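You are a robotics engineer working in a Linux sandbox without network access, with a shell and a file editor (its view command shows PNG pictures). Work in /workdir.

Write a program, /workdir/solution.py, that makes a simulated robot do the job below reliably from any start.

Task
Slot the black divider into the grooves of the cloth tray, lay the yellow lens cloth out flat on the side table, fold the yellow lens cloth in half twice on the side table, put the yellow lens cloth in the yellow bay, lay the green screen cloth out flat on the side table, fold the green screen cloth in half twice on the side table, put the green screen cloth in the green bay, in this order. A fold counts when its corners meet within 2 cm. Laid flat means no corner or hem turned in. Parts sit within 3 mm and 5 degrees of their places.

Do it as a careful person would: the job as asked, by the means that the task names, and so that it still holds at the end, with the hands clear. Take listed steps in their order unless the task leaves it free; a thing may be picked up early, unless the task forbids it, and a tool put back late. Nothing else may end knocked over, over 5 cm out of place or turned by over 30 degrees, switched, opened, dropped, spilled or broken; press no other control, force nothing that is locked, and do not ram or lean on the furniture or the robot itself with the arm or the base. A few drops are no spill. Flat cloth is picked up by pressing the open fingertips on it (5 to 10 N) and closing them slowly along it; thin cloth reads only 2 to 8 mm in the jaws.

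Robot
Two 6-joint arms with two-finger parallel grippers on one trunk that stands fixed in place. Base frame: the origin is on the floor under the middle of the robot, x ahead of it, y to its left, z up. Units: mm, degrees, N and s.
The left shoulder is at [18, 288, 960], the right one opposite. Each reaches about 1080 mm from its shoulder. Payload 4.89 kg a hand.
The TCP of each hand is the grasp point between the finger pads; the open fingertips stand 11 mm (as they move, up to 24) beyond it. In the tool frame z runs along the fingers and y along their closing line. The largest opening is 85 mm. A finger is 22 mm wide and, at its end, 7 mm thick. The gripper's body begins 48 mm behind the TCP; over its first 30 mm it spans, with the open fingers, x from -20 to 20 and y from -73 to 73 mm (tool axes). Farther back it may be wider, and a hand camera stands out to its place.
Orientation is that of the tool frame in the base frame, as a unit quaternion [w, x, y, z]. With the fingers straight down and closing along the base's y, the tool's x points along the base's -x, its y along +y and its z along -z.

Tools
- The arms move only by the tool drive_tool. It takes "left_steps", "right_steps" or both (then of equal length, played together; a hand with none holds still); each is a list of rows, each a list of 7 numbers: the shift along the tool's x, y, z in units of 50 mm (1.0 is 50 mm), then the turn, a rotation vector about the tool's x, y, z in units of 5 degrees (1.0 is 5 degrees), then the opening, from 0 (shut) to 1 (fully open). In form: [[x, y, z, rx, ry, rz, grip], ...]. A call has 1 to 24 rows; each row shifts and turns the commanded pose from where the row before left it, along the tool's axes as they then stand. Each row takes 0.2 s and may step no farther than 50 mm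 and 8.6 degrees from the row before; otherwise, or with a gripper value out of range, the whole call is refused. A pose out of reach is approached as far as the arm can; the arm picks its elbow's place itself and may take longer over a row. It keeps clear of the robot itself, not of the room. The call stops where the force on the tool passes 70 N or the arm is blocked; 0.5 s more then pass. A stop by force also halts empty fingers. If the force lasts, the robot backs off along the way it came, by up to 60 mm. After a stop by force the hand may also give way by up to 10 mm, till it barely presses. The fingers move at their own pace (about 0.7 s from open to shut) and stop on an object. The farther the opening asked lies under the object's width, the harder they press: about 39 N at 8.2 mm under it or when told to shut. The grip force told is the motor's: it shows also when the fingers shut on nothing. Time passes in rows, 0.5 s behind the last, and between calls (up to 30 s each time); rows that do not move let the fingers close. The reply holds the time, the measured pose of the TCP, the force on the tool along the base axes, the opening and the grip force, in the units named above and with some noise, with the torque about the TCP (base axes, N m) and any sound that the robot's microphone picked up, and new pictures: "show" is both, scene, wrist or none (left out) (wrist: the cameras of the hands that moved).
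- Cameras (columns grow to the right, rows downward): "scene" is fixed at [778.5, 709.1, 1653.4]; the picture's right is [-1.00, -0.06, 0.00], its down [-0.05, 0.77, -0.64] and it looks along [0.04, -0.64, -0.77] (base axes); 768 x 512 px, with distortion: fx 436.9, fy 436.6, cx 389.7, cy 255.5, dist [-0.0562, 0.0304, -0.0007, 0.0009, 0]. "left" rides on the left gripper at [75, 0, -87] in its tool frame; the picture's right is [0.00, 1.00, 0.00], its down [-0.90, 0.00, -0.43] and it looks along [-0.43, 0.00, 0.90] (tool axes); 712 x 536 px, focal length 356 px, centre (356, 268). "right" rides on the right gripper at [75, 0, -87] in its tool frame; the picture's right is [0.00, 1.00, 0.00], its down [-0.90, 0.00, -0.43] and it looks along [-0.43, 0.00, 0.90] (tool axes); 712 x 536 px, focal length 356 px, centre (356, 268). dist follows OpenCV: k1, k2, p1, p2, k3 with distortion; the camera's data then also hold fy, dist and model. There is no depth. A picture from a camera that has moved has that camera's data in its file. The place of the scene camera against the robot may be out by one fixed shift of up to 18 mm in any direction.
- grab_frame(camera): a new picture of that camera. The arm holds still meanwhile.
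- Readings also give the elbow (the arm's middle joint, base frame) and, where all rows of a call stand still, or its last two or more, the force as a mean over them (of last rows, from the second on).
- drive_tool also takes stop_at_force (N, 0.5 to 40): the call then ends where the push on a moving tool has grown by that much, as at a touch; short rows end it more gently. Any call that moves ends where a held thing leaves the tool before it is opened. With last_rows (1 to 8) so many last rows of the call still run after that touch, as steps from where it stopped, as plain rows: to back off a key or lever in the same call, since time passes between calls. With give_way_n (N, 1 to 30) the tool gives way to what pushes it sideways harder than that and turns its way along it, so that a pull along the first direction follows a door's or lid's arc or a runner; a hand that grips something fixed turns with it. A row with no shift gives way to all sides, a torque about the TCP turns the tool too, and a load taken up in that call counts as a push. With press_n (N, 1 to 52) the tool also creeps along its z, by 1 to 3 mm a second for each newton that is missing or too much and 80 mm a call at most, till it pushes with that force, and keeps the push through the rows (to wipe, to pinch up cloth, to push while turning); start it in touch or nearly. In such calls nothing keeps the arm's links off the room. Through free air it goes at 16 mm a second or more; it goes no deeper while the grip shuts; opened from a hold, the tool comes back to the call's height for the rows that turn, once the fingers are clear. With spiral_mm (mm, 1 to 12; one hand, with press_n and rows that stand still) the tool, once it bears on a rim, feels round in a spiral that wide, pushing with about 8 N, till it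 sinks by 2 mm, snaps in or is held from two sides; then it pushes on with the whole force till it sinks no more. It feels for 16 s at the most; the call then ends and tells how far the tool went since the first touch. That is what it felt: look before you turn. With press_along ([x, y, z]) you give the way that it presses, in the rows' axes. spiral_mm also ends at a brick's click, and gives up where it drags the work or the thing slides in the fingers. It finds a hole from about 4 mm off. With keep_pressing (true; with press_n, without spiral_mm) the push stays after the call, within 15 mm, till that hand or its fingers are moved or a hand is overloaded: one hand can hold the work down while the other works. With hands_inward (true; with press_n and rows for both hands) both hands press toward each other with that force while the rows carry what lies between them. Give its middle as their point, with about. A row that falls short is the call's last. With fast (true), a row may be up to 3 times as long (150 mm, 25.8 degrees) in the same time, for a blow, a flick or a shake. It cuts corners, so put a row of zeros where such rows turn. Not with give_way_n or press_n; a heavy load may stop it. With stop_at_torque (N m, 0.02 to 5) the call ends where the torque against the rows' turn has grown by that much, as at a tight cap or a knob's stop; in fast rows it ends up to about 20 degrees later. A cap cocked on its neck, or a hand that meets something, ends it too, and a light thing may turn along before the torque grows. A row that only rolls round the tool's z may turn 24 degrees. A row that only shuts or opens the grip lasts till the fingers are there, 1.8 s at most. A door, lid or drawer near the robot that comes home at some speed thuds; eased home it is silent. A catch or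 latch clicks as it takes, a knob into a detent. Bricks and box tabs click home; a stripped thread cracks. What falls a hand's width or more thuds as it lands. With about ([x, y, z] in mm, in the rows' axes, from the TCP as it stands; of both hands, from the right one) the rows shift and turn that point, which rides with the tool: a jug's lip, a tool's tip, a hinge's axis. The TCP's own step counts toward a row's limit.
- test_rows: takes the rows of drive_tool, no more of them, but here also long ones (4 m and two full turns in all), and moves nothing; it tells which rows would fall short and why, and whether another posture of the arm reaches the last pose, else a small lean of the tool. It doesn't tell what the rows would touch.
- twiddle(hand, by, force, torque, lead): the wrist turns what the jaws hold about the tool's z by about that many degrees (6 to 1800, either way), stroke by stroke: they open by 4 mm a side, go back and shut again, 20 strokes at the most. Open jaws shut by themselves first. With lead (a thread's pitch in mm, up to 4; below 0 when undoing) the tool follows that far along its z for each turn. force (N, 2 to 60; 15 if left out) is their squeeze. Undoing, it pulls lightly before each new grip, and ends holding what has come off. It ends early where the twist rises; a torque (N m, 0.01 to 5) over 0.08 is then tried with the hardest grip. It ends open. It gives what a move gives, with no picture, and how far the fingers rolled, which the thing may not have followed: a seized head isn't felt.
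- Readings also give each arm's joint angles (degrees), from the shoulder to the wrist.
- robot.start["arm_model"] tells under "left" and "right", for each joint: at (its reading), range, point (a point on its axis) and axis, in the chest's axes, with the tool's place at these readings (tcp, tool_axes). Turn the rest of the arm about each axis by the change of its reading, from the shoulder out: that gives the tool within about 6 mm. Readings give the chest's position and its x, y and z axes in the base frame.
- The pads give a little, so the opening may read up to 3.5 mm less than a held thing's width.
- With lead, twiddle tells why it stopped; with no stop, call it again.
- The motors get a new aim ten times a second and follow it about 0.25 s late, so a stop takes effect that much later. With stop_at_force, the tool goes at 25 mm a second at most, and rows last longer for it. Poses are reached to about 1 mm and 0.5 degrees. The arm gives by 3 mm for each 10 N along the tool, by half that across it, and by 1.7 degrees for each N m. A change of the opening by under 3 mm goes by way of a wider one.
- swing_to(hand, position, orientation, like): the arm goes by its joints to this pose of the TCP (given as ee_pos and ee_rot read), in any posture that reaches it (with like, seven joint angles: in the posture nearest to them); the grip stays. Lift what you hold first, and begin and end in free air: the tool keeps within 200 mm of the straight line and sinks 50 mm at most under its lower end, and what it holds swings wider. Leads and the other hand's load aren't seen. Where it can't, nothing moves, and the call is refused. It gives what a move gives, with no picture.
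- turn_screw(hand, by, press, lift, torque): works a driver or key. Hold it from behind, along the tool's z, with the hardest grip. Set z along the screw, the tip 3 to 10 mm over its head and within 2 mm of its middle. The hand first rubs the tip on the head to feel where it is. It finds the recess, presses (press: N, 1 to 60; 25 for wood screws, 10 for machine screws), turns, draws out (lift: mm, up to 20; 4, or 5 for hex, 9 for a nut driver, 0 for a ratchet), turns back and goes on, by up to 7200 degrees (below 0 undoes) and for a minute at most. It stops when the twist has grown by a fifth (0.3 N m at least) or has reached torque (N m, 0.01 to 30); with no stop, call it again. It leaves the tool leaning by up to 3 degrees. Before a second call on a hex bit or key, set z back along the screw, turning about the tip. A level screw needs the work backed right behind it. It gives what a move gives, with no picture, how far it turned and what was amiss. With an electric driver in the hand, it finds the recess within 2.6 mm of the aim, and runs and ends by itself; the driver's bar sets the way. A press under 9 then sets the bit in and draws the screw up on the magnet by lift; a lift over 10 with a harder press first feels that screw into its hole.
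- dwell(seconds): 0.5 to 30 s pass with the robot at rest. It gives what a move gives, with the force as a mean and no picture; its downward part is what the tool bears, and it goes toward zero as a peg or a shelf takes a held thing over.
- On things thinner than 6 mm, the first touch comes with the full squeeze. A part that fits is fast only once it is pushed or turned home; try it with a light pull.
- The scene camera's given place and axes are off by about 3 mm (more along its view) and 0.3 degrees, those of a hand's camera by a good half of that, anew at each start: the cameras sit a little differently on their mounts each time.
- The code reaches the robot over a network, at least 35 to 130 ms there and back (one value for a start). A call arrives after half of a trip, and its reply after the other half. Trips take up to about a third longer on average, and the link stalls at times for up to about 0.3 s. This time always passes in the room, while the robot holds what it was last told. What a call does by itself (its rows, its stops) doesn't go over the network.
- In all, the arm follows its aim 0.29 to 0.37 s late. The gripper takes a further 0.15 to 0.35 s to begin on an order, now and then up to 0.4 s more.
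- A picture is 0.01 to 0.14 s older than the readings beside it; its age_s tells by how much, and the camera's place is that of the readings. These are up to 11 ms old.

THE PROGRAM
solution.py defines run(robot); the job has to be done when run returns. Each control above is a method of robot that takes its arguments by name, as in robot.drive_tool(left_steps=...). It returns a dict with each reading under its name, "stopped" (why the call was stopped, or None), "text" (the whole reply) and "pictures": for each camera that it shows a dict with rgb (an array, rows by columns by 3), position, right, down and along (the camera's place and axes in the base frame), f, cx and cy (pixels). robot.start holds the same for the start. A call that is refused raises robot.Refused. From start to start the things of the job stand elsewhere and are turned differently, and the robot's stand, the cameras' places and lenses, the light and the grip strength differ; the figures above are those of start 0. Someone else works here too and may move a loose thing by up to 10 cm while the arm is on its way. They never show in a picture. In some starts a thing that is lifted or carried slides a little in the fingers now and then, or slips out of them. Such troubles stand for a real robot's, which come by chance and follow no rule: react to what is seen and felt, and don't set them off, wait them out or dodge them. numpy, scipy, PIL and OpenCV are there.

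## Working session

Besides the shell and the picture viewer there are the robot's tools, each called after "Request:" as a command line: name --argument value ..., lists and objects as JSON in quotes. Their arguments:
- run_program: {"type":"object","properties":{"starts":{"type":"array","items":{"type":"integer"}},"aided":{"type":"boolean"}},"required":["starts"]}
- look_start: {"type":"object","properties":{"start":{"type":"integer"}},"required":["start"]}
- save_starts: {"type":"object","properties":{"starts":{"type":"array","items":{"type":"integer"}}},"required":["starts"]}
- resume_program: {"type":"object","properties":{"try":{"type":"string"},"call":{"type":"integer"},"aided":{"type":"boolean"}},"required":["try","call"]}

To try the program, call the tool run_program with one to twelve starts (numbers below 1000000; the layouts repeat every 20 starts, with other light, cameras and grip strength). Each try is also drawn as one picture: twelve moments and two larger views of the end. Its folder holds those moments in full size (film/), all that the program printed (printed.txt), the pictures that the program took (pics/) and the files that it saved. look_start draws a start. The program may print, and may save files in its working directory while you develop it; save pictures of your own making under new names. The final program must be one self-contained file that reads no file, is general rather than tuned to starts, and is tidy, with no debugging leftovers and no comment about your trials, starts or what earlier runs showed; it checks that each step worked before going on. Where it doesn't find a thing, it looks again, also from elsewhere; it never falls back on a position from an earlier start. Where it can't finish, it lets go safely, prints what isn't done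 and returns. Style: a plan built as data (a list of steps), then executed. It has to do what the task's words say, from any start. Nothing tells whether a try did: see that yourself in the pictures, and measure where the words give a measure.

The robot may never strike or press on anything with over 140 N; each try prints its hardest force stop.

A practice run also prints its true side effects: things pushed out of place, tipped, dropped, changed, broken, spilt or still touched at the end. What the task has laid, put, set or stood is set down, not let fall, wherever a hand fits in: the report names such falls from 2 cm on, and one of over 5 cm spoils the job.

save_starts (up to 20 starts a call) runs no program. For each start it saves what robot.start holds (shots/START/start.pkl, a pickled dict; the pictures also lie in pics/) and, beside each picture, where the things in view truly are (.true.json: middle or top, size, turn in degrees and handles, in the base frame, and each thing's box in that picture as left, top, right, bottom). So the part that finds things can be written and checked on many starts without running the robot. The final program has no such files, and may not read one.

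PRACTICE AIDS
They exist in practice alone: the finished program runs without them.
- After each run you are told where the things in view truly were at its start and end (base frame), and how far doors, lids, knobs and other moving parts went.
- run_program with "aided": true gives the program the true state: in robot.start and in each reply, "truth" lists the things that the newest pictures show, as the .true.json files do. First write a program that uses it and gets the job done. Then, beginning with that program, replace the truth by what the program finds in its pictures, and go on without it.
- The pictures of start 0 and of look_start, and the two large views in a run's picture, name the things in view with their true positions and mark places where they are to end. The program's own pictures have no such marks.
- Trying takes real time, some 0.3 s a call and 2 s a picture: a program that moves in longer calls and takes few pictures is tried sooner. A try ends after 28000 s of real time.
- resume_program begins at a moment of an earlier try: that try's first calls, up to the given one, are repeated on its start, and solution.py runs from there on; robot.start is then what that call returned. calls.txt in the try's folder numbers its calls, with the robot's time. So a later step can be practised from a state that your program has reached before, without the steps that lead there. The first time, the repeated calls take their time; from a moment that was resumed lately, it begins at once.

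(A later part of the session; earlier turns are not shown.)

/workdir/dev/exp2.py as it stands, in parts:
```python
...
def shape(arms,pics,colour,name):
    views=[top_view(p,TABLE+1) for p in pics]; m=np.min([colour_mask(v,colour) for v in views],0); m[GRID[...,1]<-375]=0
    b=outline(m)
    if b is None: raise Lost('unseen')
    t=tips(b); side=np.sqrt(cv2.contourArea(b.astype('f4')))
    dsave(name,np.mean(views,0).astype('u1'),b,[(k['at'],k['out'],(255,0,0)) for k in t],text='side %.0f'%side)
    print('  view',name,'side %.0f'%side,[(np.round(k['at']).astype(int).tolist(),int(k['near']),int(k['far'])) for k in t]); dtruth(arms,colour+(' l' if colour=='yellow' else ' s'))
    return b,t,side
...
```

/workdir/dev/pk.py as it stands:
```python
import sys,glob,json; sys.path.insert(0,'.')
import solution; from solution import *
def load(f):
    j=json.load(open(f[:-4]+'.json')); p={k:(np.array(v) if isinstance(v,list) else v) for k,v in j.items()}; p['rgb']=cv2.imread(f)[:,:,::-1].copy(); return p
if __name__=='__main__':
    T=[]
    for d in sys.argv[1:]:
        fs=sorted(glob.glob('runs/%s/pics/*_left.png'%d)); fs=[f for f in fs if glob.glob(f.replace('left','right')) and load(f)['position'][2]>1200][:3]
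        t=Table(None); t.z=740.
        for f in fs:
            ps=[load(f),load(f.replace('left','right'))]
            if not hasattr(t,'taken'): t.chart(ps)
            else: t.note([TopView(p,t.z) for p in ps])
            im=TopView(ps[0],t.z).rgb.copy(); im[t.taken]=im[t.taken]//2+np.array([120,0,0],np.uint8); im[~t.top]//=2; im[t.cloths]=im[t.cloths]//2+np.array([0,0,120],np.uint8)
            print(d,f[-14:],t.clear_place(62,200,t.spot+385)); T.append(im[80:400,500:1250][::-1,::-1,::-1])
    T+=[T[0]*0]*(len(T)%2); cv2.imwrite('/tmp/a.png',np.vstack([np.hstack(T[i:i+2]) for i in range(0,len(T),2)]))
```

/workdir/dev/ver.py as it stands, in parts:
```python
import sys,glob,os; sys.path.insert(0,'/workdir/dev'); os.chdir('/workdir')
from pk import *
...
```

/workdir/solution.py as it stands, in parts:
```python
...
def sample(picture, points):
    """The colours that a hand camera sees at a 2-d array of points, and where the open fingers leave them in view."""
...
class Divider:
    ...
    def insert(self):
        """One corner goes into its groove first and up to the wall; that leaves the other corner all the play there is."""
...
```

View /tmp/v_green0.png

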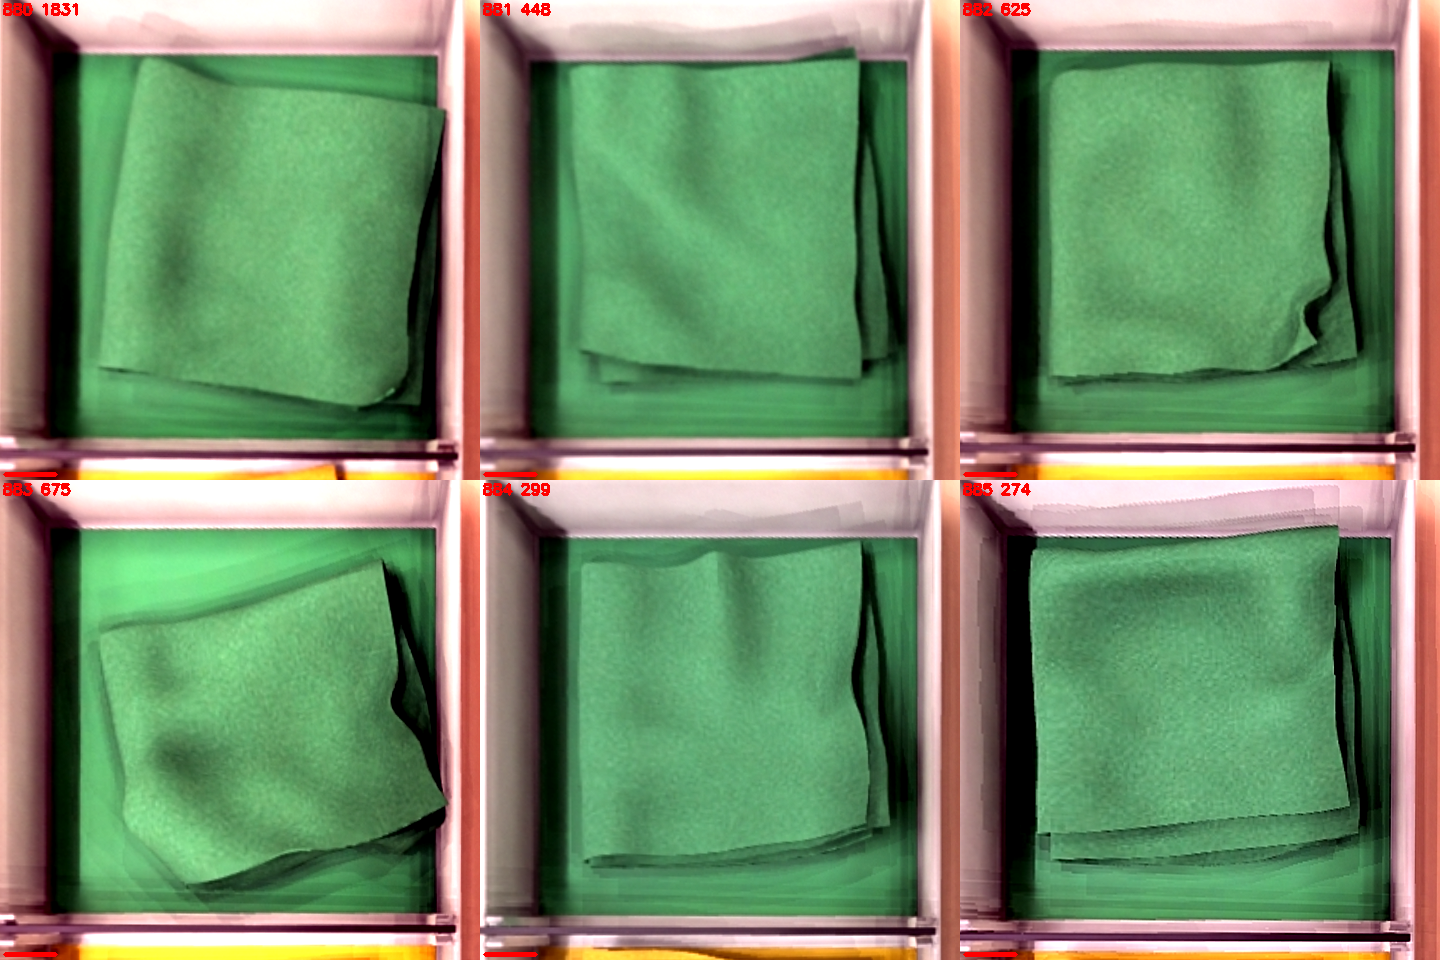

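View /tmp/v_green1.png

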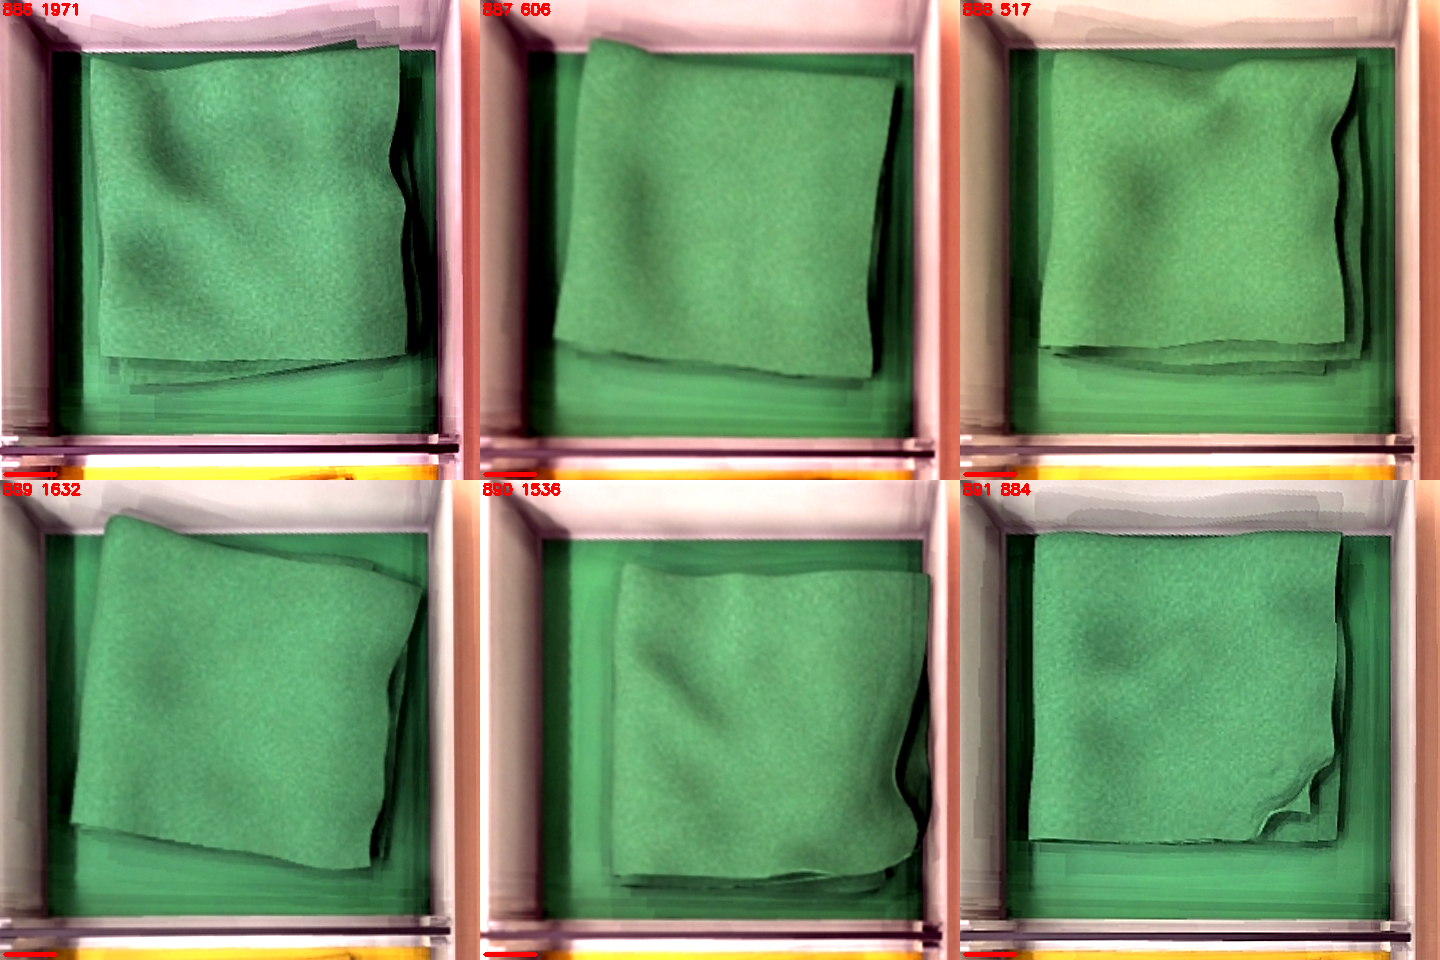

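View /tmp/v_yellow0.png

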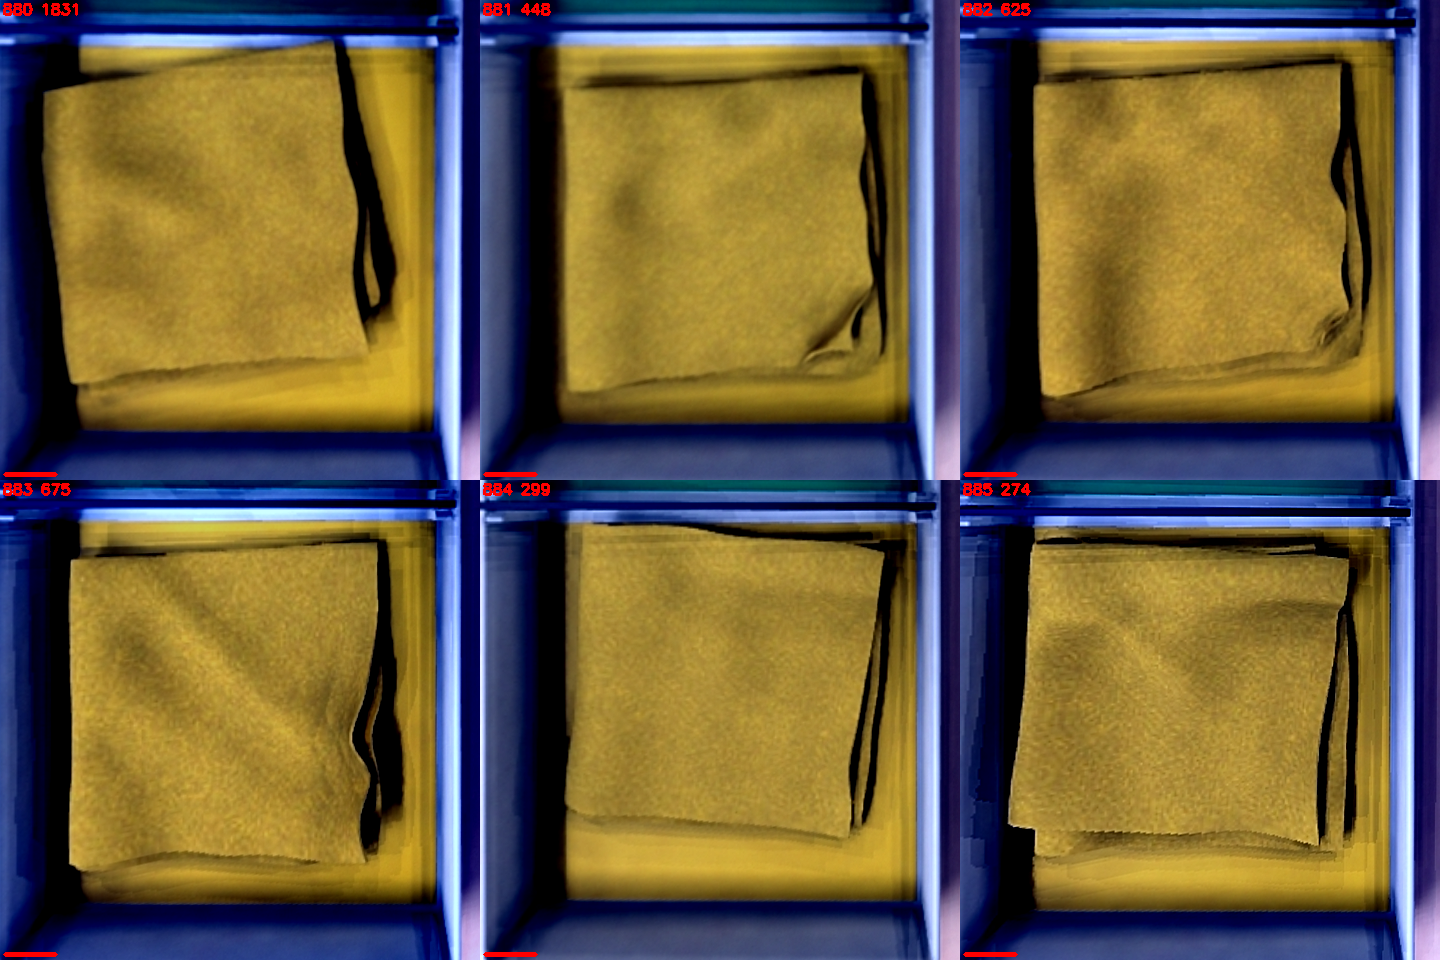

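View /tmp/v_yellow1.png

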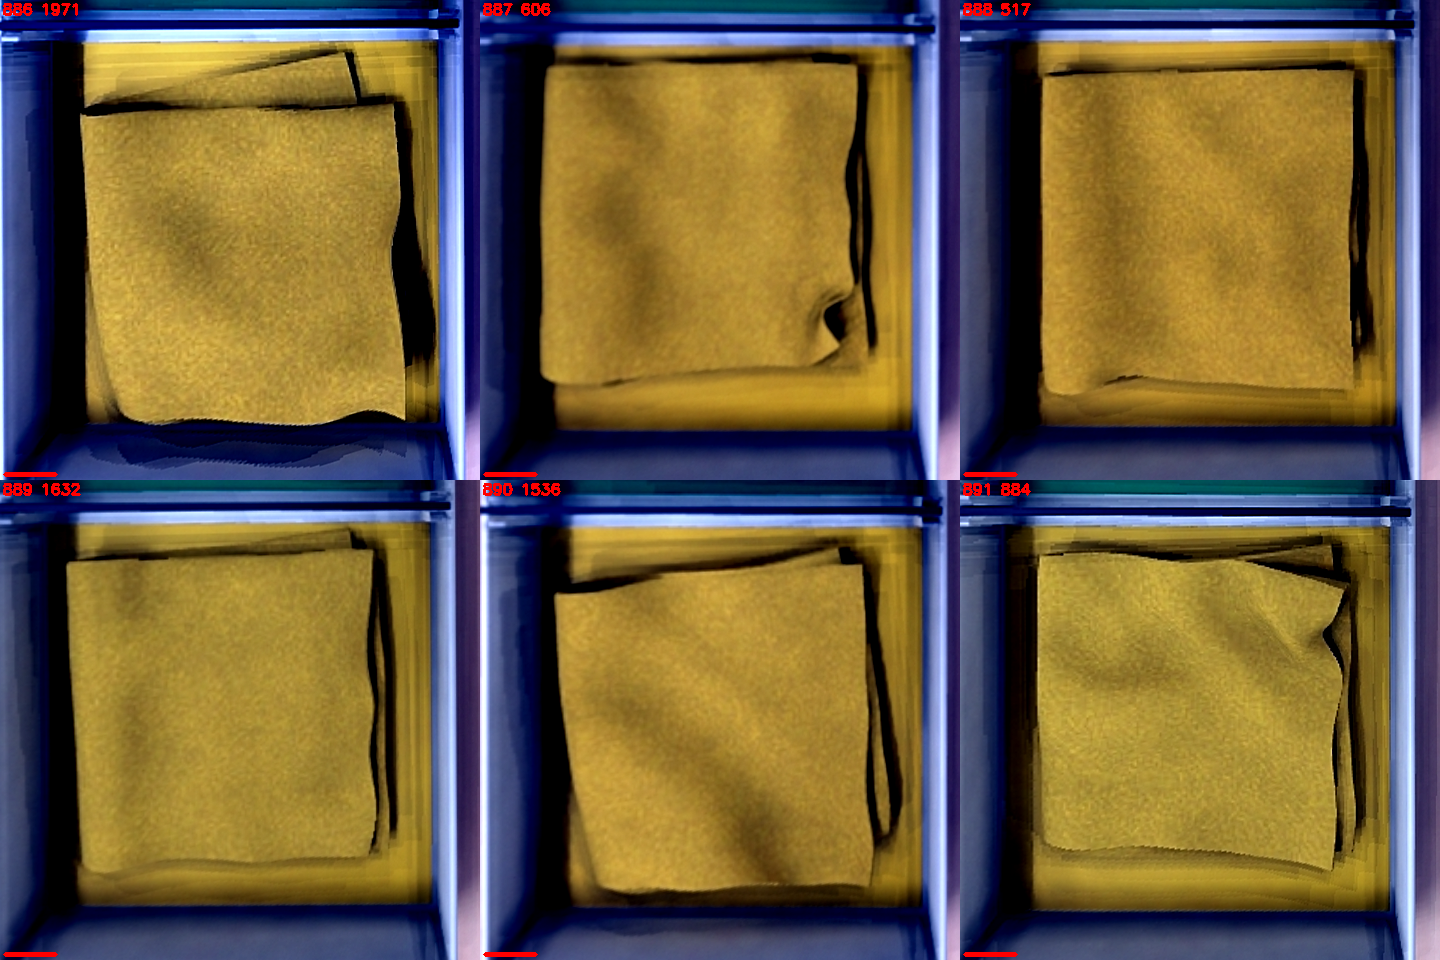

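```bash
cd /workdir; cat > /tmp/z.py <<'E'
import sys,glob,os; sys.path.insert(0,'/workdir/dev'); os.chdir('/workdir')
from pk import *
T=[]
for s,n,col in ((883,675,'green'),(886,1971,'yellow'),(890,1536,'green'),(883,675,'yellow'),(880,1831,'yellow'),(888,517,'yellow'),(890,1536,'yellow'),(882,625,'green'),(891,884,'yellow'),(888,517,'green'),(891,884,'green'),(882,625,'yellow')):
    p=load('runs/033_start%d/pics/%03d_right.png'%(s,n)); mid=np.array([820+(85 if col=='green' else -85)-48,-458-58.])
    res=0.2; sx=np.arange(-36,36,res)
    P=np.stack(np.meshgrid(mid[0]-sx,mid[1]-sx,indexing='ij'),-1)
    q=dict(p); k=4; q['rgb']=cv2.resize(p['rgb'],None,fx=k,fy=k,interpolation=cv2.INTER_CUBIC); q['f']=p['f']*k; q['cx']=p['cx']*k+1.5; q['cy']=p['cy']*k+1.5
    im=sample(q,np.dstack([P,np.full(P.shape[:2],750.)]))[0].astype(np.float32)
    im=im+1.2*(im-cv2.GaussianBlur(im,(0,0),12)); im=(255*np.clip(im/255,0,1)**0.7).astype(np.uint8)[:,:,::-1].copy()
    cv2.putText(im,'%d %s'%(s,col),(2,14),0,.5,(0,0,255),2); cv2.line(im,(5,354),(105,354),(0,0,255),3); T.append(im)
cv2.imwrite('/tmp/z.png',np.vstack([np.hstack(T[i:i+4]) for i in range(0,12,4)]))
E
python /tmp/z.py; for s in 880 881 884 885 886 889 891; do ls -l --time-style=full-iso runs/033_start$s/pics/000_left.png runs/033_start$s/printed.txt runs/033_start$s/solution.py $(ls -v runs/033_start$s/pics/*.png | tail -1) | awk '{print $7,$9}'; done
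```

```text
00:00:00.000000000 runs/033_start880/pics/000_left.png
00:00:00.000000000 runs/033_start880/pics/1842_right.png
15:38:38.258400963 runs/033_start880/printed.txt
11:57:32.114194256 runs/033_start880/solution.py
00:00:00.000000000 runs/033_start881/pics/000_left.png
00:00:00.000000000 runs/033_start881/pics/457_left.png
12:47:42.112116227 runs/033_start881/printed.txt
11:57:36.745650770 runs/033_start881/solution.py
00:00:00.000000000 runs/033_start884/pics/000_left.png
00:00:00.000000000 runs/033_start884/pics/309_left.png
12:32:12.262648380 runs/033_start884/printed.txt
11:58:13.988800141 runs/033_start884/solution.py
00:00:00.000000000 runs/033_start885/pics/000_left.png
00:00:00.000000000 runs/033_start885/pics/284_left.png
12:24:03.439340806 runs/033_start885/printed.txt
11:56:56.953922312 runs/033_start885/solution.py
00:00:00.000000000 runs/033_start886/pics/000_left.png
00:00:00.000000000 runs/033_start886/pics/1980_left.png
16:19:18.926490167 runs/033_start886/printed.txt
11:56:56.571962455 runs/033_start886/solution.py
00:00:00.000000000 runs/033_start889/pics/000_left.png
00:00:00.000000000 runs/033_start889/pics/1642_left.png
15:25:43.718372654 runs/033_start889/printed.txt
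11:58:18.281770975 runs/033_start889/solution.py
00:00:00.000000000 runs/033_start891/pics/000_left.png
00:00:00.000000000 runs/033_start891/pics/893_left.png
13:45:44.243283495 runs/033_start891/printed.txt
11:58:18.652399573 runs/033_start891/solution.py
```

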